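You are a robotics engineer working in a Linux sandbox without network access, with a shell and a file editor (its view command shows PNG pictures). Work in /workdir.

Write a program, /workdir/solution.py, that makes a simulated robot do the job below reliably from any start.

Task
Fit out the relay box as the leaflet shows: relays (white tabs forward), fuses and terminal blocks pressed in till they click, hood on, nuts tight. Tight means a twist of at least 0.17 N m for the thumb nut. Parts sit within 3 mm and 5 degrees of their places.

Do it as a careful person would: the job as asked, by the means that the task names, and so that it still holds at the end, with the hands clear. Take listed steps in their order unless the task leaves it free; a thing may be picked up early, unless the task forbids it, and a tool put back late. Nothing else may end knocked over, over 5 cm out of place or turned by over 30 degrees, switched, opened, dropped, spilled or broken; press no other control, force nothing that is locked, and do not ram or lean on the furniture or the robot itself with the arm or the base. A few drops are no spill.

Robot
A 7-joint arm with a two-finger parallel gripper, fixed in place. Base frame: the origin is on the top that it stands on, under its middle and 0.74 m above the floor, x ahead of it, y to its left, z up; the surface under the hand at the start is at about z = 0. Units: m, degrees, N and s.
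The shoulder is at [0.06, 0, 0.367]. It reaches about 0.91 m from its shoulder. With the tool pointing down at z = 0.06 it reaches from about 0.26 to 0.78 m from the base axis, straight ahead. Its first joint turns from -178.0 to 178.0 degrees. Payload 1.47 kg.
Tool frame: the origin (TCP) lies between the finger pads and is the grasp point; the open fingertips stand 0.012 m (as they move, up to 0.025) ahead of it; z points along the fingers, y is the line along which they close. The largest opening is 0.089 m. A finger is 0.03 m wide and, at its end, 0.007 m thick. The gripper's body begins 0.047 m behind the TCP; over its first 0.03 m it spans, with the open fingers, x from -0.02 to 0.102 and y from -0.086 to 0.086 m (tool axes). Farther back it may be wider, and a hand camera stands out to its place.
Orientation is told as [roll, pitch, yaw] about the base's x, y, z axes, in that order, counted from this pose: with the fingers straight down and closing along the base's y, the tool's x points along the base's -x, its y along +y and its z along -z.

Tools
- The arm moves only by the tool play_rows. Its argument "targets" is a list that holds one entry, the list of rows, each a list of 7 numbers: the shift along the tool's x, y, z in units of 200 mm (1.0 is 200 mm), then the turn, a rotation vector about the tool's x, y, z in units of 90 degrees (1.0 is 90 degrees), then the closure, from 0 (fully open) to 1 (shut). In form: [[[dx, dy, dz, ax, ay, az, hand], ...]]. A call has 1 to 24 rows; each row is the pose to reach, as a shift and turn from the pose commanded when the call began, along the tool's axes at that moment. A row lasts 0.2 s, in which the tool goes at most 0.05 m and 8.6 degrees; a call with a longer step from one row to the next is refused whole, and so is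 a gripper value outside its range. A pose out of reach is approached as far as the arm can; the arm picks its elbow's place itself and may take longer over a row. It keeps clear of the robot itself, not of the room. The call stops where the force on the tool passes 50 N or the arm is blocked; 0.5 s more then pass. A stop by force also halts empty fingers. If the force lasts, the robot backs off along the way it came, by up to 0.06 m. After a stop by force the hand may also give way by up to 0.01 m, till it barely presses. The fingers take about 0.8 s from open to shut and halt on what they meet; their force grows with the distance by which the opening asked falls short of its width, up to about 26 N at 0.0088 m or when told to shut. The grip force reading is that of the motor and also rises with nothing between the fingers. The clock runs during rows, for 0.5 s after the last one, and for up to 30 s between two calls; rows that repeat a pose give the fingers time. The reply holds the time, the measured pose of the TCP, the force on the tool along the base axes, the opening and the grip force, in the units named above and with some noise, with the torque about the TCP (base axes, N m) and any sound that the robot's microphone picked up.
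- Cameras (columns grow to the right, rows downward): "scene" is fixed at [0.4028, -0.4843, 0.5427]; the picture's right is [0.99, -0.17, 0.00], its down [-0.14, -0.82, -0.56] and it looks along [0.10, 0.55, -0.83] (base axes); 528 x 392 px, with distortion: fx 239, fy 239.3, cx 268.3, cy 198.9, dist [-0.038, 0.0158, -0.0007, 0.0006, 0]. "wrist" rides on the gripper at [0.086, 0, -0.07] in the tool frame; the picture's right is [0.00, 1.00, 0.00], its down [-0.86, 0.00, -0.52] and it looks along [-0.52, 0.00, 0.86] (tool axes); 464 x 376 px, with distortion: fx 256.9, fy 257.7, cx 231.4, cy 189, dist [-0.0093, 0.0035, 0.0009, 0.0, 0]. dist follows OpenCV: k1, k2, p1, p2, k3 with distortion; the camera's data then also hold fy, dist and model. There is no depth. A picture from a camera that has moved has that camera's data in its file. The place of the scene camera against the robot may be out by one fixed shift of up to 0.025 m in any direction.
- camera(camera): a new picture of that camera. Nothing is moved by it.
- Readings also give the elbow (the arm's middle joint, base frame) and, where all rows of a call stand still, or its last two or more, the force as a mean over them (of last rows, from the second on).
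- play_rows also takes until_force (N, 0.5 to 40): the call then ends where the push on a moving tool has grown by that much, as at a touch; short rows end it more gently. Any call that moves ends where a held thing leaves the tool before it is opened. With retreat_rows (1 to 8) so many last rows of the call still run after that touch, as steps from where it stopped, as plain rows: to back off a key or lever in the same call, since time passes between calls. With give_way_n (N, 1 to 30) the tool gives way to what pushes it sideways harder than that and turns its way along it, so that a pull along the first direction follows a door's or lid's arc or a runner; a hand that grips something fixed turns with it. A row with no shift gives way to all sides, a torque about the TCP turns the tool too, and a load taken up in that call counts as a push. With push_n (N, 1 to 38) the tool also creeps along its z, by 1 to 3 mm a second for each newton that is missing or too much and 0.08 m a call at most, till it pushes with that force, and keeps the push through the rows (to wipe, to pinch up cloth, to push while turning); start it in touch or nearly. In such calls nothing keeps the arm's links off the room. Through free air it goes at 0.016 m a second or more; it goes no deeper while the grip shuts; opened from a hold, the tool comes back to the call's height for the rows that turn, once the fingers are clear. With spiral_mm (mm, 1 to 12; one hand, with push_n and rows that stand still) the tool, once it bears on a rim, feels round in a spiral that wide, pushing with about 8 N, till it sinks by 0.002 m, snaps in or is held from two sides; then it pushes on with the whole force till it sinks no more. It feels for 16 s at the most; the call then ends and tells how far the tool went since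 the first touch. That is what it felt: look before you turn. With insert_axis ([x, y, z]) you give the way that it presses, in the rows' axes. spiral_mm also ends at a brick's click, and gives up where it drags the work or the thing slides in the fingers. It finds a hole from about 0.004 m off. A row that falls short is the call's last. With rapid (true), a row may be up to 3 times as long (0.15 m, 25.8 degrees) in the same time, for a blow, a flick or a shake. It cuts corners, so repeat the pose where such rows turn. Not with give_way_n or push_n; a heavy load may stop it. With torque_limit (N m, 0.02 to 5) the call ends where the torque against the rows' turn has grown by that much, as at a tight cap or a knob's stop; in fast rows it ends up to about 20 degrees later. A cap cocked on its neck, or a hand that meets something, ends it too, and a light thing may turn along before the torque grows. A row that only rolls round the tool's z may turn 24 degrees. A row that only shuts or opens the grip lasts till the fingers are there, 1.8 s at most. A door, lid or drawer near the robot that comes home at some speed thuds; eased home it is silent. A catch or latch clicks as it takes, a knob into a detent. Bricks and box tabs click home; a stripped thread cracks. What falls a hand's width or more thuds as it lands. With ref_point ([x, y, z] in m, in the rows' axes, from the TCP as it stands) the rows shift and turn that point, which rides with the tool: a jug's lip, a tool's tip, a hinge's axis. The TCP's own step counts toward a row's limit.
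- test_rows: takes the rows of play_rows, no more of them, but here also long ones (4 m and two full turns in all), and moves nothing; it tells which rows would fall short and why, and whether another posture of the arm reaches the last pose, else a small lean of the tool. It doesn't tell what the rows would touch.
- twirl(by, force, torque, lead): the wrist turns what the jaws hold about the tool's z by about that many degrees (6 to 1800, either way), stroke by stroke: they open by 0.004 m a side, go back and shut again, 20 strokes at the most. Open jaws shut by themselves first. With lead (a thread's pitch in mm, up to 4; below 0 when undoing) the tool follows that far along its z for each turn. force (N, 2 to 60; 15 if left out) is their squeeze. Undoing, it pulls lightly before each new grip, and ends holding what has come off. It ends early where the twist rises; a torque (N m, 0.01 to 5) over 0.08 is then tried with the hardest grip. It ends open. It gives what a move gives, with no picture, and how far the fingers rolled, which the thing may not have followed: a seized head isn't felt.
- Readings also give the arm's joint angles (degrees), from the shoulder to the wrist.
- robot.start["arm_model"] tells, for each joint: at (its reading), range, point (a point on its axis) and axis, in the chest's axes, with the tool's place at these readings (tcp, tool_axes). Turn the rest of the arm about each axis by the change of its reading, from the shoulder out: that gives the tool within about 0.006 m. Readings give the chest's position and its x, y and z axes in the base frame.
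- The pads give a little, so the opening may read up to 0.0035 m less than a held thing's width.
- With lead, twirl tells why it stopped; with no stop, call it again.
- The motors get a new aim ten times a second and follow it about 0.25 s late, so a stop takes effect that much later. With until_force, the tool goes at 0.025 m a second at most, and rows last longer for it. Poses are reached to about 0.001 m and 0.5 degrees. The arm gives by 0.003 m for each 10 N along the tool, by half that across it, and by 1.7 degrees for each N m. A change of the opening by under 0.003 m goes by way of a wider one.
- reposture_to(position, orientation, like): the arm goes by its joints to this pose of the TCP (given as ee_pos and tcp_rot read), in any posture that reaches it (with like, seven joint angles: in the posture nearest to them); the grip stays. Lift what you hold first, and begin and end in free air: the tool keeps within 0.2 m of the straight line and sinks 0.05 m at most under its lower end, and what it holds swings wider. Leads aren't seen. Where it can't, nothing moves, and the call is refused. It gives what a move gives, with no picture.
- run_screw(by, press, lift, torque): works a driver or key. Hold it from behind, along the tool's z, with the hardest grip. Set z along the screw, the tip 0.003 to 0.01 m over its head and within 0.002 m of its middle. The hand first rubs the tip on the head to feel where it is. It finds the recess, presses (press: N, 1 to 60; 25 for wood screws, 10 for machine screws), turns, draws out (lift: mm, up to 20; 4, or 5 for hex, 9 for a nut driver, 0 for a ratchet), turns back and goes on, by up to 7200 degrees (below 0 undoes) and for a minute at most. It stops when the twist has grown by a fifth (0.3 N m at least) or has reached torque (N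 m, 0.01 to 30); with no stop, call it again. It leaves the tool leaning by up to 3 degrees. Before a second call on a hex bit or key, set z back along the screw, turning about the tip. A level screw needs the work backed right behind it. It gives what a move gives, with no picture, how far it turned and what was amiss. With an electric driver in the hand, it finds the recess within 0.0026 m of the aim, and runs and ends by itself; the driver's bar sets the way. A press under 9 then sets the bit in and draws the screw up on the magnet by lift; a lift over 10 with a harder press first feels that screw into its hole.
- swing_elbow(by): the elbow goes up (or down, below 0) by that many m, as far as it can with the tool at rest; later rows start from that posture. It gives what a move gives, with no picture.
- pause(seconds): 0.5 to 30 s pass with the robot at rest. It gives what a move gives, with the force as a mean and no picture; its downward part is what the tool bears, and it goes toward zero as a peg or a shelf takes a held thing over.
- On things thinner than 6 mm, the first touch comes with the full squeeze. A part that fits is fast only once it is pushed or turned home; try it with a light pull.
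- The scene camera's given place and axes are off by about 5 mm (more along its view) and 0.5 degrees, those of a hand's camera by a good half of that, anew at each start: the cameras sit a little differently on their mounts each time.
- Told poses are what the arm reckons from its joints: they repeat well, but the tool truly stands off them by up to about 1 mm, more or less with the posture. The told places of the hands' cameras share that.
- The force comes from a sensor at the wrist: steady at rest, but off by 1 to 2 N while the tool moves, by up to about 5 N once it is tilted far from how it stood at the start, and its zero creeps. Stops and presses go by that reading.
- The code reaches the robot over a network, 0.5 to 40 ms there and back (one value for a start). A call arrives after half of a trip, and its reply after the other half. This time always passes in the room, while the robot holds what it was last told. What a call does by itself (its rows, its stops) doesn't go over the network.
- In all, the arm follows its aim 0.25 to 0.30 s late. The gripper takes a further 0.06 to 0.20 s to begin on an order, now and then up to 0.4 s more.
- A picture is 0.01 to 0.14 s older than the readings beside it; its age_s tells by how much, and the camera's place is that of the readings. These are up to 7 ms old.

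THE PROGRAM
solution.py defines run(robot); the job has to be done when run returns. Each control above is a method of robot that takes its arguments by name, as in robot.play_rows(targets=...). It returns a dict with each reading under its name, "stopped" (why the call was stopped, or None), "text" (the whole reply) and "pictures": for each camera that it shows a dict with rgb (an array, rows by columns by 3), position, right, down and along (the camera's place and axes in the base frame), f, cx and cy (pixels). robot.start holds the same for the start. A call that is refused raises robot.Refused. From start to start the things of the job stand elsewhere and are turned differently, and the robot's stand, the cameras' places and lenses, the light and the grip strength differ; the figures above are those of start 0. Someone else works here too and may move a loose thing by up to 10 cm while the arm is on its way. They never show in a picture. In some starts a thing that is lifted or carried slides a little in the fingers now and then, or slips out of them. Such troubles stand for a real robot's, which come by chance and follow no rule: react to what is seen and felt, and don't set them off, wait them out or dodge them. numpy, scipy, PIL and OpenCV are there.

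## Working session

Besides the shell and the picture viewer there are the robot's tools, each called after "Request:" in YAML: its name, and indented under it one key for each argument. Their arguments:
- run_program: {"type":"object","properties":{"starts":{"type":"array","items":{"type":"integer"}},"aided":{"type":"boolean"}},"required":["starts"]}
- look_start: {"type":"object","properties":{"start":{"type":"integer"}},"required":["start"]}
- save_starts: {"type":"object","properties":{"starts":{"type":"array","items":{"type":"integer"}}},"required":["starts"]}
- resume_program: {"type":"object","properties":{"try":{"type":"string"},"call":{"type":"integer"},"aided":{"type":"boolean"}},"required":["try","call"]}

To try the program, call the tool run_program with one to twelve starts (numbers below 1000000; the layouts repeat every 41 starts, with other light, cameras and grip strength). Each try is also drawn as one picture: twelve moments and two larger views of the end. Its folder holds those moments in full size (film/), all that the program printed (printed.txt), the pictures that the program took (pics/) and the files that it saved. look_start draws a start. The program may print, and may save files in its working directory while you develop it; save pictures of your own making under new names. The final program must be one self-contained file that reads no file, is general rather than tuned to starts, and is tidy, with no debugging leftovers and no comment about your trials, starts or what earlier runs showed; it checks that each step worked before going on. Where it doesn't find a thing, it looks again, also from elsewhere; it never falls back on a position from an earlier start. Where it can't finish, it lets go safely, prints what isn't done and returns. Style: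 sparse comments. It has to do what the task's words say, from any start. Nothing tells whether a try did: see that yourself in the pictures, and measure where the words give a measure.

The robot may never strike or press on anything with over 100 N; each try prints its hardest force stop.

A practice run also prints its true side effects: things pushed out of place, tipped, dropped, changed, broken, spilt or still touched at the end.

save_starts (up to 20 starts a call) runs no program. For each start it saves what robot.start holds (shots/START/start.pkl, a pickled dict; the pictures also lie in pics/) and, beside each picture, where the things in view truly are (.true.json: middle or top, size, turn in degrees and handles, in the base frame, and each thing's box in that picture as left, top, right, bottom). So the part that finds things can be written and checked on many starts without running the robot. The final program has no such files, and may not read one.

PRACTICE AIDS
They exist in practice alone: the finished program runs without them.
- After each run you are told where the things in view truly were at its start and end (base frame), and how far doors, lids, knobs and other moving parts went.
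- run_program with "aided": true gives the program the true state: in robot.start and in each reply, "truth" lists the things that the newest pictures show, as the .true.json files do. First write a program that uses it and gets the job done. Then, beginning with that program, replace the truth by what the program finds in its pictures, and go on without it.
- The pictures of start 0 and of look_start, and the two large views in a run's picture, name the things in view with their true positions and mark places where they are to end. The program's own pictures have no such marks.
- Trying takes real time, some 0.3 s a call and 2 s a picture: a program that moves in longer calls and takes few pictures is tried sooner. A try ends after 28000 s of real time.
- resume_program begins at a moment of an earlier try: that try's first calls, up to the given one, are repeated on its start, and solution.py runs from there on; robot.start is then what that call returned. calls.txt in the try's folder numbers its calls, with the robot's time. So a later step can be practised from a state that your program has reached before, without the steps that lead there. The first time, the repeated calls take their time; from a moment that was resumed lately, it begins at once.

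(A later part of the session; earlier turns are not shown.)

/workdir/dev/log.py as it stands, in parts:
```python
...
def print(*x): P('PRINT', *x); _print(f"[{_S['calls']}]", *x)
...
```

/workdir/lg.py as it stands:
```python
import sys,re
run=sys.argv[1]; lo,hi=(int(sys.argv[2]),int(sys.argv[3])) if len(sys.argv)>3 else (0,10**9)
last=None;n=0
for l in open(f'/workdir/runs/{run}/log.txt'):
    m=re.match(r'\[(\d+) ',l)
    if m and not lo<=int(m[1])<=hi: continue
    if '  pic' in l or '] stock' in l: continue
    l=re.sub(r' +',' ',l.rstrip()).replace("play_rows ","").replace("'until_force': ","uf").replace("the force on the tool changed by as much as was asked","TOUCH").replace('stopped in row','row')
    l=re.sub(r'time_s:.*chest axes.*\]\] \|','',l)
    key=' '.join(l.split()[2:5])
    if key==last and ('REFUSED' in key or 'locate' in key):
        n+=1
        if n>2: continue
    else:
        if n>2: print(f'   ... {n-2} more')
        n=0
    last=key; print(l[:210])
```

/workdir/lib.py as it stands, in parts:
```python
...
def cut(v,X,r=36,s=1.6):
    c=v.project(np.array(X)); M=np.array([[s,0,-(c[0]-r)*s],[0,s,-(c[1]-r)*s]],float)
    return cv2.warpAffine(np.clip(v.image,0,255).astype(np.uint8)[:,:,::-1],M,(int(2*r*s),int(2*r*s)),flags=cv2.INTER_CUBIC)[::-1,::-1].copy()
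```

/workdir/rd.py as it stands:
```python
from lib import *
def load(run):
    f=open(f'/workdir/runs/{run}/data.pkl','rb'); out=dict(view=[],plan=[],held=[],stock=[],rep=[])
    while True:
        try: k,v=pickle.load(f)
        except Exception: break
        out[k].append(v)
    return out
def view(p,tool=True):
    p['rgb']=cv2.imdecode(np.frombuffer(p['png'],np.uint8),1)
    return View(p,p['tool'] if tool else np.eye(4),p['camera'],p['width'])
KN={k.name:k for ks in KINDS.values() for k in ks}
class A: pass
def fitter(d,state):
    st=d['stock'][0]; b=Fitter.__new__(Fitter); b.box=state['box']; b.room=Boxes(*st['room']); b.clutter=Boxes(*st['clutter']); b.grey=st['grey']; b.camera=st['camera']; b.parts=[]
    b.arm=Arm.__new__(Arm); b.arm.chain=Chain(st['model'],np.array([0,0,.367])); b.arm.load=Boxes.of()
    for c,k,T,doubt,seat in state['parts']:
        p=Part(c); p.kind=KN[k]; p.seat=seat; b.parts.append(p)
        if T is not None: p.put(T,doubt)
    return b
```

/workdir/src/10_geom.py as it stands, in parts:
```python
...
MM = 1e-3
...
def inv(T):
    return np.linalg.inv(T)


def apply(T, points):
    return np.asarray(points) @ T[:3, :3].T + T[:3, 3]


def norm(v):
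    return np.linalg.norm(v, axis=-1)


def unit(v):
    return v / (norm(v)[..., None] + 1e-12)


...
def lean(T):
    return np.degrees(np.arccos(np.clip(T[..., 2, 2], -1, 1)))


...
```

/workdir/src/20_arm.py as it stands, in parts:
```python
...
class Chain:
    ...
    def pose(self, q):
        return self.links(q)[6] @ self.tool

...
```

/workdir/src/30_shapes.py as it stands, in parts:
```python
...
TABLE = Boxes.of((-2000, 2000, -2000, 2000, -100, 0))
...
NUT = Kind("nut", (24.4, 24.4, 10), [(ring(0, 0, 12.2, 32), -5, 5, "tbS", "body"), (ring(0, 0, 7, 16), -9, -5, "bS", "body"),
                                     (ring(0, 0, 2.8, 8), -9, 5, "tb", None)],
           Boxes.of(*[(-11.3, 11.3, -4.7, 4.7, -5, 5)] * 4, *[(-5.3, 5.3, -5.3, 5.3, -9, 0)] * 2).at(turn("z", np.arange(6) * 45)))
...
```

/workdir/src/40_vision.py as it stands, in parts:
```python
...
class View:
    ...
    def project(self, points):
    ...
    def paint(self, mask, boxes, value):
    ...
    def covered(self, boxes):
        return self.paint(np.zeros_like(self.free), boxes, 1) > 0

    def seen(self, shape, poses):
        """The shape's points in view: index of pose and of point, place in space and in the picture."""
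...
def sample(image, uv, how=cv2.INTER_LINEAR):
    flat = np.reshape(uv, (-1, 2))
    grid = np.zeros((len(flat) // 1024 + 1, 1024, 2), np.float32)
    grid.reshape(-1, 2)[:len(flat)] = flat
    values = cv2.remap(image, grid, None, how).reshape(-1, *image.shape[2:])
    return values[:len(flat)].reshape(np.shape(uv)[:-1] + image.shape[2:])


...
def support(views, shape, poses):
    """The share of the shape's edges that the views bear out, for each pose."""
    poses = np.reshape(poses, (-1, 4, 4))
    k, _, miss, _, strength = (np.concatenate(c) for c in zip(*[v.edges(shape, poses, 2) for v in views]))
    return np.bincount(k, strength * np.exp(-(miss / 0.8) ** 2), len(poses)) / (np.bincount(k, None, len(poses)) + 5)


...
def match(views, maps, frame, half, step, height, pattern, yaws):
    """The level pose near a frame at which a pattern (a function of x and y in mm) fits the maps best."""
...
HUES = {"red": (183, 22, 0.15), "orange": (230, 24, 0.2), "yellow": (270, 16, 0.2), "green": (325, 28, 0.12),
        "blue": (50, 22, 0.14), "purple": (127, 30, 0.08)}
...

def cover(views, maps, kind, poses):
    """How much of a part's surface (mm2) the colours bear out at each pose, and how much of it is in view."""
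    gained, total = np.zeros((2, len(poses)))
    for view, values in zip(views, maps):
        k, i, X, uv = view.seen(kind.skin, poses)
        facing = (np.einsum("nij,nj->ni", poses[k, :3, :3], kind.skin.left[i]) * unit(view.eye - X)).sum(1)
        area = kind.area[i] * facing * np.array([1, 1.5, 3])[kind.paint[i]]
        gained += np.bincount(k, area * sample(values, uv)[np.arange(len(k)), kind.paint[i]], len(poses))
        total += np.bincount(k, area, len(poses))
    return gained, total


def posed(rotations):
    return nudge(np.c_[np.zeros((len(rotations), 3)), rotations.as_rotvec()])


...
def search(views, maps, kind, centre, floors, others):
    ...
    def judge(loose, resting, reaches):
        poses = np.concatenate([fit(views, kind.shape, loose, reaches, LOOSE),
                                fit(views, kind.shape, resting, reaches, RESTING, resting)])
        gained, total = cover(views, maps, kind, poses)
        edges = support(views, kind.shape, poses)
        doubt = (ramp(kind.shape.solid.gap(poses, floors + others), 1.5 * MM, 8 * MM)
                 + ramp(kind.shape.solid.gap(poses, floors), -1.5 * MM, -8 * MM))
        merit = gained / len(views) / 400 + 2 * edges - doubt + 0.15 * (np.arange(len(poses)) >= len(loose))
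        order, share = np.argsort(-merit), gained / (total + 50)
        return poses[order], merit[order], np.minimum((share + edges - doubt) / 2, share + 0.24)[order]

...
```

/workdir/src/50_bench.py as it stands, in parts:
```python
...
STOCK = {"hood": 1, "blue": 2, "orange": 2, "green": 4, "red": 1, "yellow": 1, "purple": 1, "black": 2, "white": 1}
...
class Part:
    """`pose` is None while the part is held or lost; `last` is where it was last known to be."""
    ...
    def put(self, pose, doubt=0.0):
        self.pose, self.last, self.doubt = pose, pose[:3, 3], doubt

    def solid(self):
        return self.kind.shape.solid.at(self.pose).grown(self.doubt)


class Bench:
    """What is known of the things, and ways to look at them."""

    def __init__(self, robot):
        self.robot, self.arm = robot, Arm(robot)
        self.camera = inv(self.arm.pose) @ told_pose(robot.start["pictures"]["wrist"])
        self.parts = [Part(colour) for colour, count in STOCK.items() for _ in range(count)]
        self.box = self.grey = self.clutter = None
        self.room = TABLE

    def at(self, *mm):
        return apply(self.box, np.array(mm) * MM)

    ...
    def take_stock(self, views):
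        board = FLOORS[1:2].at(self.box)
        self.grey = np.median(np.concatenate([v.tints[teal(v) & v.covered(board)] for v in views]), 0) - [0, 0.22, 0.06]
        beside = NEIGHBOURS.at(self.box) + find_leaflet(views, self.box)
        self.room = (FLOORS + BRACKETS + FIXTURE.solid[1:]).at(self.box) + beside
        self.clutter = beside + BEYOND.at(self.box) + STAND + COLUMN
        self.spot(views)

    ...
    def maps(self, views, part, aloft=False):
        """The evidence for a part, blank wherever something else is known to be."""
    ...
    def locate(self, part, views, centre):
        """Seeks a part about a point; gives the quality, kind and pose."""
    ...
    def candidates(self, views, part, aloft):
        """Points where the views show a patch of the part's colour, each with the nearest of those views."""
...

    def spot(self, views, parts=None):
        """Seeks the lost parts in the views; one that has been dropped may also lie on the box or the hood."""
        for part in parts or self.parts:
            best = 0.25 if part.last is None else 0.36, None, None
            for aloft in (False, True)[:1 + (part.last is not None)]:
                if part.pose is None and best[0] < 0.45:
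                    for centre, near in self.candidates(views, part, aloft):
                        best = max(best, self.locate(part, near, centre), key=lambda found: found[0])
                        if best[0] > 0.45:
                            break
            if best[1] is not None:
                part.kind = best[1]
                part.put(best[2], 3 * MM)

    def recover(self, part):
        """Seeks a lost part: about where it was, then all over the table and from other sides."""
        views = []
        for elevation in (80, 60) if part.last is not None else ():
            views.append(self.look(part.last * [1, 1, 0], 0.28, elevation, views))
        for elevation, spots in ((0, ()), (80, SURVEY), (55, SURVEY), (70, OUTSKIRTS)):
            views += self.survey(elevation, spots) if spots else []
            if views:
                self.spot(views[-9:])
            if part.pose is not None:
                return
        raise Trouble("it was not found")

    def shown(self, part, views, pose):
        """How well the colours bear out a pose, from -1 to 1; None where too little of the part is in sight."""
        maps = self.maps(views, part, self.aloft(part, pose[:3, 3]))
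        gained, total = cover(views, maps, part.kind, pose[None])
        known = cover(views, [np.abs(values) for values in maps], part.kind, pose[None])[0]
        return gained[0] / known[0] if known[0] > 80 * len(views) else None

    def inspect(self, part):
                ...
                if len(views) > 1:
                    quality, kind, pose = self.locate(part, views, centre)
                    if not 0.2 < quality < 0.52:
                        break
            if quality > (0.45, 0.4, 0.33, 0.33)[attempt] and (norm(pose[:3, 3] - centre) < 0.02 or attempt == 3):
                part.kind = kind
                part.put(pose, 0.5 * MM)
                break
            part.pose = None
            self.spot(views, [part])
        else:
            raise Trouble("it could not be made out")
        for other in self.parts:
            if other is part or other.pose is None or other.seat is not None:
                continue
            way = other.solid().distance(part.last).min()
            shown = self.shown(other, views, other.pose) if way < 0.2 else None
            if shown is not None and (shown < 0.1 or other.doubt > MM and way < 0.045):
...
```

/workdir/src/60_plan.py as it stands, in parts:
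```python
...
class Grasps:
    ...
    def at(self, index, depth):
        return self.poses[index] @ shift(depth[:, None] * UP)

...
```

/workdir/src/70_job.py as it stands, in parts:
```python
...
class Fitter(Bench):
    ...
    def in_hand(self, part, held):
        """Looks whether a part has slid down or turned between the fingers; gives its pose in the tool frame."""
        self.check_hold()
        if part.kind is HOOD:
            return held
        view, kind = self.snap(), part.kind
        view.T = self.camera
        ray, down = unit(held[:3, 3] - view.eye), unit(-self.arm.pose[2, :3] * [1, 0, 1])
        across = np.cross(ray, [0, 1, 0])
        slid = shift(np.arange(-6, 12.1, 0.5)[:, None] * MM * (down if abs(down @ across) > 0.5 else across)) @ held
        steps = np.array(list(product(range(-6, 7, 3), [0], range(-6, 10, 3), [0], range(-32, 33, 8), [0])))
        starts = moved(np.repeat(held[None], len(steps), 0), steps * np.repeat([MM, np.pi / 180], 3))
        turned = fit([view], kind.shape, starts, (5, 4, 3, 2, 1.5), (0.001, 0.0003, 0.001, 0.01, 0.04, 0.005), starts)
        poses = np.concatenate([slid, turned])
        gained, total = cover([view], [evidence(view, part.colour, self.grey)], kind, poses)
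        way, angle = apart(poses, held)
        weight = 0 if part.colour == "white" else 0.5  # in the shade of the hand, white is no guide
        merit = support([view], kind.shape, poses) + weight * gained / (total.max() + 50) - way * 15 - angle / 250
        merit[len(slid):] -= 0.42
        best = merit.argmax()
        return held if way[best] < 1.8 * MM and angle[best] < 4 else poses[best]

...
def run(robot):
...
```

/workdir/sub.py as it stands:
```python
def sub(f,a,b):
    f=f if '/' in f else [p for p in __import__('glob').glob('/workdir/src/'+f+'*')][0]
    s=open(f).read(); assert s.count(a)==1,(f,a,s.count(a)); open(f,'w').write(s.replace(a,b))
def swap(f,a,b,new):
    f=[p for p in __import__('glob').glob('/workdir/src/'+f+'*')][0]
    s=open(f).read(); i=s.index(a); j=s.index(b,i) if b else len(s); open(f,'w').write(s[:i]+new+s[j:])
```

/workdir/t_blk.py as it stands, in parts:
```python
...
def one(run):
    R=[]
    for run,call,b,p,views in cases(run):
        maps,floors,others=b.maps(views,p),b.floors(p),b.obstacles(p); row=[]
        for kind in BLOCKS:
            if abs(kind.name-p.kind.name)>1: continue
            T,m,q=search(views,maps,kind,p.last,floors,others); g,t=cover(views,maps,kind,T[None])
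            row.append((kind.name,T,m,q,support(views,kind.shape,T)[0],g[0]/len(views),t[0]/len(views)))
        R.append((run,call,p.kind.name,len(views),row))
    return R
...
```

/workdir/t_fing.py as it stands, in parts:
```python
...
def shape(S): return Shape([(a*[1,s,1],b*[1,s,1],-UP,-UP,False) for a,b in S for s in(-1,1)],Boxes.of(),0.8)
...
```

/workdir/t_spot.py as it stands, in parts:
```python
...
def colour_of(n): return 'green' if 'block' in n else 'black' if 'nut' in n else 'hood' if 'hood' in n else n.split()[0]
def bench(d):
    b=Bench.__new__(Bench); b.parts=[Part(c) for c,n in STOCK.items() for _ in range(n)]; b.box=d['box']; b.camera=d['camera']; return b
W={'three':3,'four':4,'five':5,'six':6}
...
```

```bash
cd /workdir && ls runs/018_start55 | head -20; ls shots | head -50 | tr '\n' ' '; cat t_stock.py; python lg.py 018_start75 | grep -n -i -E "black|PRINT" | cut -c1-170 | head -70
```

```text
calls.txt
data.pkl
film
film.png
log.txt
pics
printed.txt
solution.py
0 1 10 11 12 13 14 15 16 17 18 19 2 20 21 22 23 24 25 26 27 28 29 3 30 31 32 33 34 35 36 37 38 39 4 40 41 42 5 6 7 8 9 # builds a world model (close views) for each dataset layout -> stock.pkl
from t_spot import *
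def two(s):
    d=dataset(s); b=bench(d); b.take_stock(d['V'][:9]); C=[v for v in d['V'] if isinstance(v.tag,tuple)]
    for p in b.parts:
        tag=min((v.tag for v in C if colour_of(v.tag[0])==p.colour),key=lambda t:norm(p.last-t[1]))
        q,p.kind,T,m=b.locate(p,[v for v in C if v.tag==tag],p.last); p.put(T,.001)
    return s,dict(box=b.box,model=d['model'],parts=[(p.colour,p.kind.name,p.pose) for p in b.parts])
if __name__=='__main__': pickle.dump(dict(Pool(2).map(two,STARTS)),open('stock.pkl','wb'))
10:[34 78s] PRINT blue relay: row 13: the held thing left the tool; the commanded pose is now the measured one
32:[72 136s] PRINT blue relay: the held thing left the tool; the commanded pose is now the measured one
273:[564 936s] locate black nut q0.75 [-125.1 -192.5 10.2] lean 12 2 from 1
274:[564 936s] shown black nut -0.31 s0.09 [0. 0. 0. 0. 0. 0.]
275:[564 936s] locate black nut q0.52 [-299.3 -190.5 12.2] lean 90 2 from 20
276:[564 936s] PLAN black nut stand c7 w24+8 tilt 24/30 [-125.1 -192.5 10.2] -> [ 120. -240. 8.9]
277:[567 942s] shown black nut 0.78 s0.78 [-0.4 -0.1 0. 0. -0. -0. ]
284:[587 970s] locate black nut q0.71 [ 121. -240. 9.2] lean 0 2 from 1
285:[587 970s] PLAN black nut seat c6 w24+8 tilt 0/0 [ 121. -240. 9.2] -> [87. 17. 84.]
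286:[592 978s] shown black nut 0.7 s0.80 [-0. -0.1 0. -0. 0. 0. ]
299:[615 1153s] locate black nut q0.25 [-299.2 -192.7 12.3] lean 90 2 from 2
300:[618 1156s] locate black nut q0.11 [-297. -192.8 12.5] lean 90 3 from 3
301:[618 1156s] locate black nut q0.03 [-230.8 -195.8 42.6] lean 105 1 from 13
303:[642 1193s] PRINT black nut: it could not be made out
304:[647 1203s] locate black nut q0.25 [-302.4 -208.3 12. ] lean 90 2 from 19
305:[650 1208s] locate black nut q0.16 [-293.3 -213.3 12. ] lean 90 3 from 20
306:[650 1208s] locate black nut q0.04 [-225.2 -195.9 39.5] lean 155 1 from 10
308:[670 1240s] PRINT black nut: it could not be made out
309:[674 1244s] locate black nut q0.51 [-298.6 -193.4 12.2] lean 90 1 from 67
310:[679 1252s] locate black nut q0.27 [-309. -211.9 12.4] lean 90 2 from 21
311:[682 1257s] locate black nut q0.15 [-302.1 -205.6 12.1] lean 90 3 from 13
313:[712 1298s] PRINT black nut: it could not be made out
314:[716 1307s] locate black nut q0.70 [ 1.4 -120.2 17.5] lean 0 2 from 1
315:[716 1307s] PLAN black nut seat c6 w24+8 tilt 0/0 [ 1.4 -120.2 17.5] -> [-87. 17. 84.]
316:[719 1311s] shown black nut 0.63 s0.64 [-0.4 0.3 0. -0. 0. -0. ]
330:[736 1481s] PRINT The relay box is fitted out.
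```

```bash
cd /workdir && export OMP_NUM_THREADS=1 OPENBLAS_NUM_THREADS=1 && python - <<'E'
from sub import *
swap('40','def cover(','def posed(','''def cover(views, maps, kind, poses):
    """How much of a part's surface (mm2) the colours bear out at each pose, how much they tell of, and how much is in view."""
    sums = np.zeros((3, len(poses)))
    for view, values in zip(views, maps):
        k, i, X, uv = view.seen(kind.skin, poses)
        facing = (np.einsum("nij,nj->ni", poses[k, :3, :3], kind.skin.left[i]) * unit(view.eye - X)).sum(1)
        area = kind.area[i] * facing * np.array([1, 1.5, 3])[kind.paint[i]]
        value = sample(values, uv)[np.arange(len(k)), kind.paint[i]]
        sums += [np.bincount(k, area * weight, len(poses)) for weight in (value, np.abs(value), 1)]
    return sums


''')
sub('40','''        gained, total = cover(views, maps, kind, poses)
        edges''','''        gained, known, total = cover(views, maps, kind, poses)
        edges''')
sub('40','''        order, share = np.argsort(-merit), gained / (total + 50)
        return poses[order], merit[order], np.minimum((share + edges - doubt) / 2, share + 0.24)[order]''','''        quality = np.sqrt(np.maximum(gained, 0) / (0.7 * known + 0.3 * total + 50) * edges) - doubt / 2
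        order = np.argsort(-merit)
        return poses[order], merit[order], quality[order]''')
sub('50','''        gained, total = cover(views, maps, part.kind, pose[None])
        known = cover(views, [np.abs(values) for values in maps], part.kind, pose[None])[0]
        return gained[0] / known[0] if known[0] > 80 * len(views) else None''','''        gained, known, _ = cover(views, maps, part.kind, pose[None])[:, 0]
        return gained / known if known > 80 * len(views) else None''')
sub('70','gained, total = cover([view]','gained, _, total = cover([view]')
E
ls shots/14 shots/14/pics; python -c "
import json;d=json.load(open('/workdir/shots/14/pics/000_scene.true.json'));print(type(d), len(d)); print(d[:2] if isinstance(d,list) else list(d.items())[:3])" | cut -c1-900
```

```text
shots/14:
pics
start.pkl

shots/14/pics:
000_scene.json
000_scene.png
000_scene.true.json
000_wrist.json
000_wrist.png
000_wrist.true.json
<class 'dict'> 2
[('time_s', 0.0), ('things', [{'name': 'clear hood', 'centre': [0.402, 0.672, 0.044], 'size': [0.208, 0.102, 0.071], 'yaw': 89.0, 'tilt': 0, 'foot_top_z': [0.008, 0.079], 'box': [223, 292, 334, 400]}, {'name': 'blue relay', 'centre': [0.223, -0.029, 0.018], 'size': [0.016, 0.028, 0.036], 'yaw': -91.0, 'tilt': 0, 'foot_top_z': [0.0, 0.036], 'box': [127, 122, 141, 136]}, {'name': 'orange relay', 'centre': [0.451, 0.424, 0.026], 'size': [0.016, 0.028, 0.036], 'yaw': -152.0, 'tilt': 0, 'foot_top_z': [0.008, 0.044], 'box': [171, 282, 188, 293]}, {'name': 'orange relay', 'centre': [0.474, 0.019, 0.026], 'size': [0.016, 0.028, 0.036], 'yaw': -113.0, 'tilt': 0, 'foot_top_z': [0.008, 0.044], 'box': [62, 187, 80, 200]}, {'name': 'blue relay', 'centre': [0.492, 0.106, 0.018], 'size': [0.016, 0.028, 0.036], 'yaw': 22.0, 'tilt': 0, 'foot_top_z': [0.0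, 0.036], 'box': [77, 212, 95, 225]}, {'name': 'red
```

```bash
cd /workdir && export OMP_NUM_THREADS=1 OPENBLAS_NUM_THREADS=1 && python - <<'E'
from sub import *
swap('50','    def spot(','    def recover(','''    def sightings(self, views, part):
        """Poses at which the views seem to show a part, each with its rank; one that was dropped may lie on the box or hood."""
        for aloft in (False, True)[:1 + (part.last is not None)]:
            for centre, near in self.candidates(views, part, aloft):
                quality, kind, pose = self.locate(part, near, centre)
                rank = quality - 0.1 * (len(near) == 1) - 0.08 * (aloft and part.colour not in HUES)
                rank -= 0.1 * sum(norm(pose[:3, 3] - point) < 0.025 for point in self.vain[part.colour])
                if quality > (0.25 if part.last is None else 0.33):
                    yield rank, kind, pose
                if rank > 0.56:
                    return

    def spot(self, views, parts=None):
        """Seeks the lost parts in the views."""
        for part in parts or self.parts:
            found = list(self.sightings(views, part)) if part.pose is None else []
            if found:
                _, part.kind, pose = max(found, key=lambda sighting: sighting[0])
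                part.put(pose, 3 * MM)

''')
sub('50','''        self.room = TABLE

''','''        self.room = TABLE
        self.vain = {colour: [] for colour in STOCK}

''')
sub('50','''    """What is known of the things, and ways to look at them."""''','''    """What is known of the things, and ways to look at them; `vain` holds places where a part was sought in vain."""''')
sub('50','''            part.pose = None
            self.spot(views, [part])''','''            self.vain[part.colour].append(centre)
            part.pose = None
            self.spot(views, [part])''')
E
sed -i 's/b.camera=st\[.camera.\]; b.parts=\[\]/b.camera=st["camera"]; b.parts=[]; b.vain={c:[] for c in STOCK}/' rd.py
sed -i "s/b.camera=d\['camera'\]; return b/b.camera=d['camera']; b.vain={c:[] for c in STOCK}; return b/" t_spot.py
sed -i 's/g,t=cover(/g,_,t=cover(/' t_blk.py
cat > t_stock2.py <<'E'
from rd import *
from t_spot import colour_of
from multiprocessing import Pool
import glob
cv2.setNumThreads(1)
def truth(run):
    s=int(run.split('start')[1])%41; T={}
    for c in ('scene','wrist'):
        for t in json.load(open(f'/workdir/shots/{s}/pics/000_{c}.true.json'))['things']:
            if 'size' in t and (t['size'][0]<.05 or 'hood' in t['name']): T[t['name'],tuple(t['centre'])]=t
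    return list(T.values())
def one(run):
    d=load(run); st=d['stock'][0]; b=fitter(d,st); b.parts=[Part(c) for c,n in STOCK.items() for _ in range(n)]
    V=[]
    for p in d['view']:
        if 'find_fixture' in p['who']: p['camera']=st['camera']; V.append(view(p))
    T=truth(run); log=[]; old=b.locate
    def err(p,pose,kind):
        P=apply(pose,kind.corners); c=(P.max(0)+P.min(0))/2
        return min([norm(c-t['centre'])*1e3 for t in T if colour_of(t['name'])==p.colour]+[999])
    def loc(p,v,c):
        r=old(p,v,c); log.append((run,p.colour,r[0],err(p,r[2],r[1]),len(v),apply(inv(b.box),r[2][:3,3])*1e3)); return r
    b.locate=loc; t0=time.time(); b.take_stock(V[-9:]); out=f'{run} {time.time()-t0:.0f}s n{len(log)} T{len(T)} '
    for p in b.parts:
        if p.pose is None: out+=f'| {p} LOST '
        elif err(p,p.pose,p.kind)>6: out+=f'| {p} e{err(p,p.pose,p.kind):.0f} {apply(inv(b.box),p.last)*1e3}'
    return out,log
if __name__=='__main__':
    runs=sys.argv[1:] or [r.split('/')[-1] for r in sorted(glob.glob('runs/01[78]_start*'))]
    L=[]
    for o,l in Pool(2).imap(one,runs): print(o,flush=True); L+=l
    pickle.dump(L,open('/tmp/stock2.pkl','wb'))
    for c in STOCK:
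        g=np.array([l[2] for l in L if l[1]==c and l[3]<8]); f=np.array([l[2] for l in L if l[1]==c and l[3]>=8]+[-1])
        print(c,'true',len(g),np.sort(g)[:6],'med %.2f'%np.median(g),'false',len(f)-1,np.sort(f)[::-1][:8])
E
time timeout 570 python t_stock2.py
```

```text
017_start41 33s n15 T15 
017_start44 37s n22 T15 
017_start48 37s n15 T15 
017_start50 34s n15 T14 | black nut e359 [-217.38  121.26   16.84]
017_start51 40s n15 T15 
017_start52 37s n19 T15 
017_start56 38s n19 T15 
017_start60 35s n15 T15 
017_start62 41s n20 T15 
017_start64 34s n15 T15 
017_start67 39s n16 T15 
017_start68 36s n15 T15 
018_start53 38s n15 T15 
018_start54 39s n15 T15 
018_start55 41s n19 T15 | white fuse e10 [ -14.69 -156.12   13.85]
018_start57 34s n15 T15 
018_start69 37s n15 T15 
018_start72 36s n15 T15 
018_start73 32s n15 T15 
018_start74 37s n15 T15 
018_start75 33s n19 T15 
018_start78 30s n15 T15 
018_start79 32s n15 T15 
018_start97 40s n19 T15 
hood true 24 [0.47 0.58 0.6  0.61 0.61 0.62] med 0.71 false 0 [-1]
blue true 48 [0.64 0.64 0.65 0.66 0.66 0.67] med 0.74 false 0 [-1]
orange true 48 [0.59 0.64 0.65 0.65 0.71 0.72] med 0.78 false 0 [-1]
green true 96 [0.62 0.7  0.7  0.72 0.73 0.73] med 0.80 false 0 [-1]
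red true 24 [0.66 0.7  0.71 0.73 0.73 0.73] med 0.77 false 0 [-1]
yellow true 24 [0.6  0.66 0.69 0.71 0.72 0.72] med 0.75 false 0 [-1]
purple true 24 [0.56 0.71 0.72 0.72 0.73 0.73] med 0.75 false 0 [-1]
black true 52 [0.28 0.37 0.37 0.42 0.46 0.49] med 0.62 false 25 [0.66 0.56 0.55 0.55 0.52 0.52 0.5  0.5 ]
white true 23 [0.69 0.69 0.71 0.71 0.72 0.73] med 0.77 false 5 [ 0.39  0.31  0.    0.    0.   -1.  ]
real	7m22.721s
user	14m14.821s
sys	0m5.284s
```

```bash
cd /workdir && python - <<'E'
import pickle,numpy as np
np.set_printoptions(precision=0,suppress=True)
L=pickle.load(open('/tmp/stock2.pkl','rb'))
runs={l[0] for l in L if l[1] in('black','white') and (l[3]>=8 or l[2]<.5)}
for l in L:
    if l[0] in runs and l[1] in('black','white'): print(l[0],l[1],'%.2f e%.0f'%l[2:4],l[4],l[5])
E
```

```text
017_start44 black 0.46 e1 3 [-283.  -57.   14.]
017_start44 black 0.37 e4 3 [  -4. -128.   16.]
017_start44 black 0.33 e184 1 [-412. -189.   14.]
017_start44 black 0.35 e167 1 [-395. -181.   21.]
017_start44 black 0.34 e174 1 [-401. -186.   17.]
017_start44 black 0.37 e4 3 [  -4. -128.   16.]
017_start44 black 0.33 e184 1 [-412. -189.   14.]
017_start44 black 0.35 e167 1 [-395. -181.   21.]
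017_start44 black 0.34 e174 1 [-401. -186.   17.]
017_start44 white 0.83 e2 3 [300.   6.  13.]
017_start50 black 0.74 e2 3 [ -34. -189.   13.]
017_start50 black 0.66 e359 2 [-217.  121.   17.]
017_start50 white 0.73 e3 3 [281. 153.   9.]
017_start52 black 0.49 e3 3 [-282.  -75.   18.]
017_start52 black 0.66 e0 3 [-184.  121.   17.]
017_start52 black 0.49 e3 3 [-282.  -75.   18.]
017_start52 black 0.55 e109 1 [-282. -184.   19.]
017_start52 black 0.55 e111 1 [-285. -185.   18.]
017_start52 black 0.56 e118 1 [-297. -191.   13.]
017_start52 white 0.88 e2 1 [375. 133.  13.]
017_start56 black 0.51 e1 3 [-337.   46.   18.]
017_start56 black 0.62 e1 3 [ -90. -174.   18.]
017_start56 black 0.51 e1 3 [-337.   46.   18.]
017_start56 black 0.00 e154 1 [-243. -176.   20.]
017_start56 black 0.37 e204 1 [-294. -191.   12.]
017_start56 black 0.36 e192 1 [-282. -186.   17.]
017_start56 white 0.79 e1 3 [ 197. -197.    7.]
017_start62 black 0.55 e2 2 [-291.  112.   17.]
017_start62 black 0.62 e1 3 [-232.  -94.   17.]
017_start62 black 0.55 e2 2 [-291.  112.   17.]
017_start62 black 0.52 e177 1 [-387. -183.   21.]
017_start62 black 0.52 e178 1 [-387. -183.   20.]
017_start62 black 0.50 e176 1 [-385. -182.   21.]
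017_start62 black 0.45 e186 1 [-391. -192.   13.]
017_start62 white 0.77 e2 3 [186.  47.  28.]
017_start67 black 0.69 e1 3 [-132. -176.   17.]
017_start67 black 0.42 e1 3 [-169.  -60.   17.]
017_start67 black 0.32 e330 1 [-466. -205.   12.]
017_start67 white 0.69 e2 3 [308. 112.  14.]
018_start55 black 0.60 e1 3 [  22. -249.    9.]
018_start55 black 0.28 e2 3 [-214. -127.   19.]
018_start55 white 0.31 e18 2 [  -6. -138.   25.]
018_start55 white 0.39 e10 2 [ -15. -156.   14.]
018_start55 white 0.00 e370 2 [-386. -179.   22.]
018_start55 white 0.00 e353 2 [-370. -179.   23.]
018_start55 white 0.00 e399 1 [-411. -163.   10.]
018_start75 black 0.80 e2 3 [-126. -192.   11.]
018_start75 black 0.51 e3 3 [   0. -121.   15.]
018_start75 black 0.47 e174 1 [-299. -172.   20.]
018_start75 black 0.50 e177 1 [-301. -181.   20.]
018_start75 black 0.49 e177 1 [-301. -181.   20.]
018_start75 black 0.49 e194 1 [-320. -192.   12.]
018_start75 white 0.75 e3 3 [  23. -245.    6.]
018_start97 black 0.50 e3 3 [-337.   47.   19.]
018_start97 black 0.73 e0 3 [ -90. -174.   17.]
018_start97 black 0.50 e3 3 [-337.   47.   19.]
018_start97 black 0.43 e226 1 [-310. -228.   13.]
018_start97 black 0.43 e226 1 [-310. -228.   13.]
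018_start97 black 0.45 e175 1 [-260. -216.   28.]
018_start97 white 0.79 e1 3 [ 198. -197.    8.]
```

```bash
cd /workdir && export OMP_NUM_THREADS=1 OPENBLAS_NUM_THREADS=1 && python - <<'E'
from sub import *
sub('50','''                rank = quality - 0.1 * (len(near) == 1) - 0.08 * (aloft and part.colour not in HUES)
                rank -= 0.1 * sum(norm(pose[:3, 3] - point) < 0.025 for point in self.vain[part.colour])
''','''                quality -= 0.1 * sum(norm(pose[:3, 3] - point) < 0.035 for point in self.vain[part.colour])
                rank = quality - 0.15 * (len(near) == 1) - 0.08 * (aloft and part.colour not in HUES)
''')
sub('50','''            self.vain[part.colour].append(centre)
''','''            self.vain[part.colour] += [centre] * int(quality < 0.3)
''')
E
cat > t_insp.py <<'E'
# re-runs the close looks for nuts and white fuses
from rd import *
from t_stock2 import truth, colour_of
from multiprocessing import Pool
import glob,re
cv2.setNumThreads(1)
np.set_printoptions(precision=0,suppress=True)
def one(run):
    d=load(run); out=[]; T=truth(run)
    for l in open(f'/workdir/runs/{run}/log.txt'):
        m=re.match(r'\[(\d+) \d+s\]\s+locate (black|white) \w+ q(\S+) \[([^\]]*)\] lean (\d+) (\d) from',l)
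        if not m: continue
        call=int(m[1]); V=[p for p in d['view'] if p['call']<=call][-int(m[6]):]
        if V[-1]['call']!=call or not all('inspect' in p['who'] and 'recover' not in p['who'] for p in V) or (out and out[-1][1]==call): continue
        st=([p for p in d['plan'] if p['call']>=call] or d['plan'][-1:])[0]; b=fitter(d,st)
        c=b.at(*map(float,m[4].split())); p=min((p for p in b.parts if p.colour==m[2] and p.seat is None),key=lambda p:9 if p.pose is None else norm(p.last-c),default=None)
        if p is None: continue
        q,k,P=b.locate(p,[view(x) for x in V],c); X=apply(P,k.corners); cc=(X.max(0)+X.min(0))/2
        e=min([norm(cc-t['centre'])*1e3 for t in T if colour_of(t['name'])==p.colour]+[999])
        out.append((run,call,m[2],float(m[3]),q,len(V),apply(inv(b.box),P[:3,3])*1e3,norm(P[:3,3]-c)*1e3,e,lean(P)))
    return out
if __name__=='__main__':
    runs=sys.argv[1:] or [r.split('/')[-1] for r in sorted(glob.glob('runs/01[78]_start*'))]
    R=sum(Pool(2).map(one,runs),[]); print(len(R),np.median([r[3] for r in R])*100,np.median([r[4] for r in R])*100)
    for r in R:
        if min(r[3:5])<.55 or r[7]>3: print(r[0],r[1],r[2],'old %.2f new %.2f n%d'%r[3:6],r[6],'d%.0f e%.0f lean %.0f'%r[7:])
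E
time timeout 570 python t_insp.py
```

```text
171 63.0 66.42294867823591
017_start41 22 white old 0.57 new 0.48 n2 [284.  87.  14.] d3 e8 lean 90
017_start44 657 black old -0.35 new 0.00 n2 [-370. -183.   20.] d13 e152 lean 90
017_start44 668 black old 0.18 new 0.21 n2 [ 88. -36.  86.] d11 e149 lean 90
017_start44 672 black old 0.32 new 0.36 n2 [ 14. -44.  76.] d1 e107 lean 90
017_start44 674 black old 0.32 new 0.32 n3 [  6. -41.  39.] d0 e92 lean 90
017_start51 437 black old 0.52 new 0.51 n2 [-218.  -97.   20.] d2 e14 lean 124
017_start52 619 black old 0.57 new 0.54 n2 [-106.   12.   93.] d0 e154 lean 3
017_start52 643 black old 0.51 new 0.52 n2 [-107.   15.   92.] d0 e151 lean 3
017_start52 645 black old 0.47 new 0.48 n3 [-108.   15.   92.] d0 e151 lean 3
017_start56 325 white old -0.10 new 0.12 n2 [ 267. -358.    5.] d12 e174 lean 90
017_start56 543 black old 0.28 new 0.00 n2 [-337.   47.   18.] d0 e1 lean 0
017_start56 604 black old 0.24 new 0.00 n2 [-335.   47.   18.] d1 e1 lean 0
017_start62 322 black old 0.40 new 0.00 n2 [-232.  -94.   18.] d0 e1 lean 0
017_start67 67 black old 0.24 new 0.00 n2 [  22. -162.   19.] d2 e154 lean 76
017_start67 279 white old 0.42 new 0.40 n2 [308. 112.  13.] d0 e1 lean 87
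017_start67 281 white old 0.40 new 0.33 n3 [308. 112.  14.] d0 e1 lean 87
017_start67 288 white old 0.42 new 0.39 n2 [308. 112.  13.] d0 e1 lean 87
017_start67 290 white old 0.40 new 0.35 n3 [308. 112.  13.] d0 e1 lean 87
017_start67 313 white old 0.45 new 0.48 n2 [ 160. -320.    5.] d0 e454 lean 87
017_start67 315 white old 0.42 new 0.47 n3 [ 160. -320.    5.] d0 e454 lean 87
017_start67 319 white old 0.50 new 0.62 n2 [ 160. -320.    5.] d0 e454 lean 87
017_start67 321 white old 0.44 new 0.48 n3 [ 160. -320.    5.] d0 e454 lean 87
017_start67 499 black old 0.04 new 0.00 n2 [-53.   7.  86.] d10 e152 lean 90
017_start67 503 black old 0.41 new 0.00 n2 [-88.  16.  84.] d0 e131 lean 0
017_start67 505 black old 0.41 new 0.00 n3 [-88.  16.  84.] d0 e130 lean 0
017_start67 509 black old 0.40 new 0.00 n2 [-88.  16.  84.] d0 e130 lean 0
017_start67 511 black old 0.41 new 0.00 n3 [-88.  16.  84.] d0 e130 lean 0
018_start53 302 white old 0.53 new 0.59 n2 [ -47. -129.   13.] d0 e2 lean 87
018_start53 367 black old 0.46 new 0.56 n2 [  68. -150.   17.] d0 e0 lean 0
018_start54 341 black old 0.13 new 0.00 n2 [-186.  -56.   13.] d0 e9 lean 180
018_start55 166 black old 0.10 new 0.00 n2 [-216. -126.   17.] d0 e1 lean 0
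018_start55 318 white old 0.31 new 0.34 n2 [ -11. -149.   13.] d0 e2 lean 87
018_start55 320 white old 0.38 new 0.46 n3 [ -11. -149.   14.] d0 e2 lean 87
018_start55 324 white old 0.50 new 0.43 n2 [  2. -63.  32.] d0 e92 lean 87
018_start55 326 white old 0.48 new 0.38 n3 [  5. -35.  33.] d0 e115 lean 90
018_start55 330 white old 0.53 new 0.30 n2 [ 95. -27.  33.] d3 e161 lean 90
018_start55 342 white old 0.54 new 0.30 n2 [ 92. -18.  37.] d8 e167 lean 63
018_start55 353 white old 0.51 new 0.25 n2 [ 91. -20.  32.] d5 e165 lean 87
018_start55 355 white old 0.53 new 0.28 n3 [ 95. -25.  33.] d2 e163 lean 90
018_start55 371 white old 0.54 new 0.36 n2 [ 95. -30.  33.] d0 e158 lean 90
018_start55 388 white old 0.56 new 0.40 n2 [ 97. -28.  32.] d1 e162 lean 90
018_start55 398 white old 0.53 new 0.28 n2 [ 93. -21.  32.] d10 e164 lean 87
018_start55 408 white old 0.51 new 0.25 n2 [ 89. -18.  36.] d6 e166 lean 63
018_start55 410 white old 0.52 new 0.23 n3 [ 92. -22.  33.] d4 e163 lean 90
018_start55 422 white old 0.53 new 0.28 n2 [ 87. -25.  33.] d0 e162 lean 87
018_start75 615 black old 0.25 new 0.18 n2 [-308. -207.   12.] d17 e182 lean 90
018_start75 618 black old 0.11 new 0.13 n3 [-301. -209.   12.] d17 e176 lean 90
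018_start75 623 black old 0.24 new 0.18 n2 [-299. -208.   12.] d0 e174 lean 90
018_start75 626 black old 0.15 new 0.25 n3 [-291. -214.   21.] d13 e166 lean 72
018_start75 631 black old 0.26 new 0.17 n2 [-306. -202.   12.] d3 e180 lean 90
018_start75 634 black old 0.16 new 0.17 n3 [-304. -215.   12.] d0 e181 lean 90
018_start75 639 black old 0.27 new 0.24 n2 [-294. -214.   12.] d3 e171 lean 90
018_start75 642 black old 0.23 new 0.16 n3 [-294. -214.   12.] d8 e169 lean 90
018_start75 647 black old 0.25 new 0.18 n2 [-303. -206.   12.] d2 e177 lean 90
018_start75 650 black old 0.16 new 0.15 n3 [-305. -215.   13.] d11 e180 lean 90
018_start75 655 black old 0.27 new 0.18 n2 [-301. -208.   12.] d5 e175 lean 90
018_start75 658 black old 0.14 new 0.28 n3 [-294. -214.   25.] d14 e169 lean 81
018_start75 663 black old 0.28 new 0.16 n2 [-301. -208.   12.] d0 e175 lean 90
018_start75 666 black old 0.17 new 0.15 n3 [-303. -216.   12.] d2 e177 lean 90
018_start75 670 black old -0.02 new 0.00 n2 [-352. -215.   13.] d2 e228 lean 145
018_start75 679 black old 0.27 new 0.16 n2 [-310. -211.   12.] d1 e184 lean 90
018_start75 682 black old 0.15 new 0.17 n3 [-316. -216.   12.] d18 e192 lean 90
018_start75 687 black old 0.25 new 0.21 n2 [-294. -209.   12.] d12 e168 lean 90
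018_start75 690 black old 0.17 new 0.13 n3 [-310. -209.   12.] d9 e184 lean 90
018_start75 694 black old 0.04 new 0.00 n2 [-186. -187.   72.] d7 e88 lean 148
018_start75 712 black old 0.19 new 0.12 n2 [-12.  17.  86.] d4 e157 lean 90
018_start79 193 white old 0.35 new 0.31 n2 [   8. -222.    6.] d0 e2 lean 90
018_start79 216 white old 0.29 new 0.00 n2 [  -1. -228.   11.] d8 e13 lean 180
real	1m24.667s
user	2m16.297s
sys	0m13.274s
```

```bash
cd /workdir && export OMP_NUM_THREADS=1 OPENBLAS_NUM_THREADS=1 && cat > t_w2.py <<'E'
from rd import *
rows=[]
for run,call,n,colour,c in [('017_start67',281,3,'white',(308,112,14)),('017_start67',315,3,'white',(160,-320,5)),('018_start55',320,3,'white',(-11,-149,14)),('017_start62',322,2,'black',(-232,-94,18)),('017_start56',543,2,'black',(-337,47,18)),('017_start67',505,3,'black',(-88,16,84))]:
    d=load(run); V=[view(p) for p in [p for p in d['view'] if p['call']<=call][-n:]]
    st=([p for p in d['plan'] if p['call']>=call] or d['plan'][-1:])[0]; b=fitter(d,st); c=b.at(*c)
    p=min((p for p in b.parts if p.colour==colour),key=lambda p:9 if p.pose is None else norm(p.last-c))
    q,k,P=b.locate(p,V,c); M=b.maps(V,p,b.aloft(p,c)); print(run,call,'q%.2f'%q,'cover',cover(V,M,k,P[None])[:,0],'edges',support(V,k.shape,P),'grey',b.grey,[np.round(sample(v.tints,v.project(P[:3,3]))-b.grey,2) for v in V])
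    row=[]
    for v,m in zip(V,M):
        row.append(cut(v,c,40,2)); im=v.image; v.image=(m[...,[0,0,0]]+1)*127; row.append(cut(v,c,40,2)); v.image=im
    row+=[row[0]*0]*(6-len(row)); rows.append(np.hstack(row))
cv2.imwrite('v/m.png',np.vstack(rows))
E
python t_w2.py
```

```text
017_start67 281 q0.33 cover [ 167.55  674.73 1982.83] edges [0.72] grey [4.97 0.08 0.06] [array([ 0.6 , -0.08, -0.06]), array([ 0.6 , -0.08, -0.06]), array([ 0.6 , -0.08, -0.06])]
017_start67 315 q0.47 cover [ 420.38  755.14 2186.11] edges [0.66] grey [4.97 0.08 0.06] [array([ 0.6 , -0.08, -0.06]), array([ 0.56, -0.03, -0.05]), array([ 0.6 , -0.08, -0.06])]
018_start55 320 q0.46 cover [ 323.25  366.15 2208.02] edges [0.64] grey [4.87 0.03 0.03] [array([ 0.51, -0.03, -0.04]), array([ 0.67, -0.02, -0.01]), array([ 0.6 , -0.03, -0.04])]
017_start62 322 q0.00 cover [ -8.42 391.58 462.78] edges [0.82] grey [4.77 0.   0.04] [array([-0.49, -0.01,  0.03]), array([-4.77, -0.  , -0.04])]
017_start56 543 q0.00 cover [-208.49  273.71  983.69] edges [0.76] grey [4.82 0.04 0.06] [array([-0.89,  0.11,  0.04]), array([-0.37, -0.03,  0.03])]
017_start67 505 q0.00 cover [   0.      0.   1501.92] edges [0.83] grey [4.97 0.08 0.06] [array([0.09, 0.  , 0.03]), array([-0.25, -0.01,  0.01]), array([-0.43, -0.01,  0.02])]
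```

View /workdir/v/m.png

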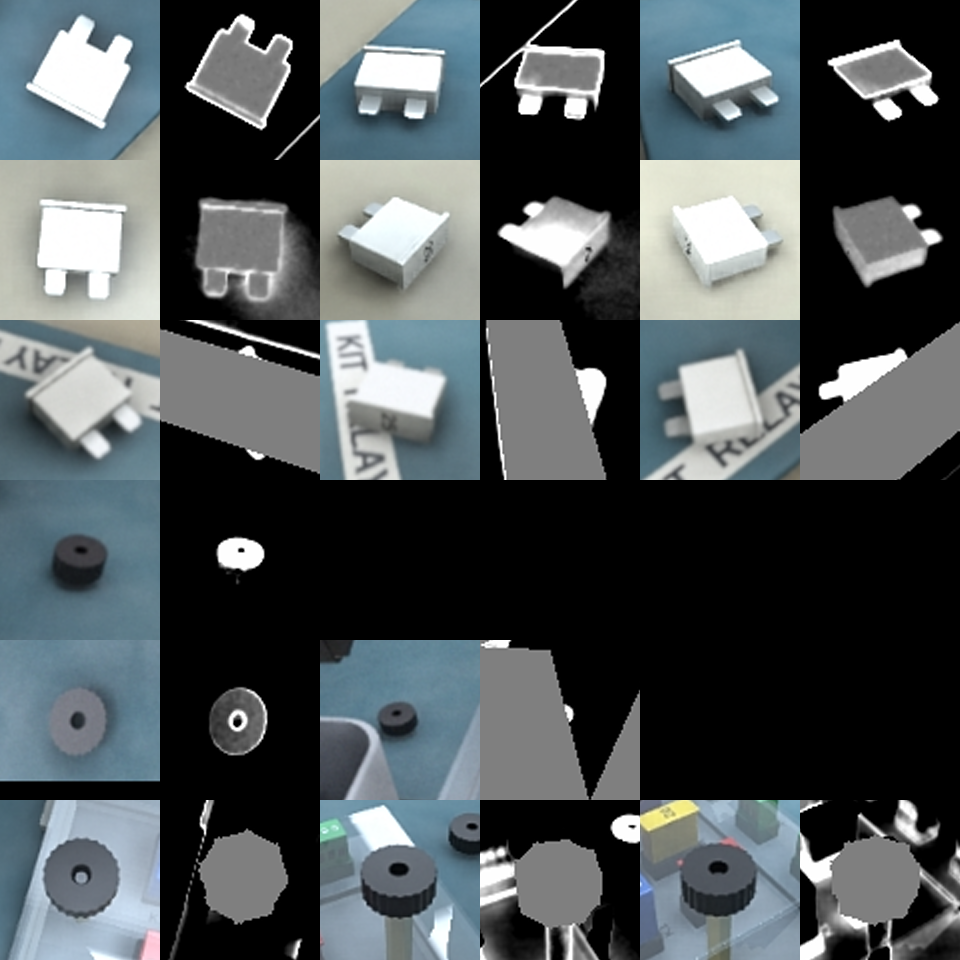

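```bash
cd /workdir && export OMP_NUM_THREADS=1 OPENBLAS_NUM_THREADS=1 && cat > t_nutcol.py <<'E'
from rd import *
import glob
from multiprocessing import Pool
def one(run):
    d=load(run); out=[]; bg=[]
    for st in d['plan']:
        b=fitter(d,st); p=b.parts[st['part']]
        if p.colour!='black': continue
        V=[view(q) for q in [q for q in d['view'] if q['call']<=st['call']][-2:]]
        for v in V:
            k,i,X,uv=v.seen(NUT.skin,p.pose[None]); m=v.covered(NUT.shape.solid.at(p.pose)).astype(np.uint8)
            inner=cv2.erode(m,np.ones((5,5)))>0; outer=(cv2.dilate(m,np.ones((41,41)))>0)&~(cv2.dilate(m,np.ones((9,9)))>0)&(v.free>0)
            out.append((v.tints[inner]-b.grey)[::5]); bg.append((v.tints[outer]-b.grey)[::15])
    return run,out,bg
R=Pool(2).map(one,[r.split('/')[-1] for r in sorted(glob.glob('runs/01[78]_start*'))])
pickle.dump(R,open('/tmp/nutcol.pkl','wb'))
N=np.concatenate([x for r in R for x in r[1]]); B=np.concatenate([x for r in R for x in r[2]])
tiles=[]
for lo,hi in((-3,-1.6),(-1.6,-1.2),(-1.2,-.8),(-.8,-.4),(-.4,-.15),(-.15,.1)):
    im=np.zeros((300,300,3))
    for ch,D in((2,N),(1,B)):
        S=D[(D[:,0]>=lo)&(D[:,0]<hi)]; H=np.histogram2d(S[:,2],S[:,1],100,[[-.4,.4],[-.4,.4]])[0]; im[...,ch]=cv2.resize(np.log1p(H)*50,(300,300),interpolation=0)
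    im=np.clip(im,0,255).astype(np.uint8)
    for r in(.06,.11): cv2.circle(im,(150,150),int(r*375),(255,255,255),1)
    cv2.putText(im,f'{lo}..{hi} {((N[:,0]>=lo)&(N[:,0]<hi)).mean():.2f}',(5,15),0,.5,(255,255,255)); tiles.append(im)
cv2.imwrite('v/m.png',np.vstack([np.hstack(tiles[:3]),np.hstack(tiles[3:])]))
E
python t_nutcol.py
```

```text
(no output)
```

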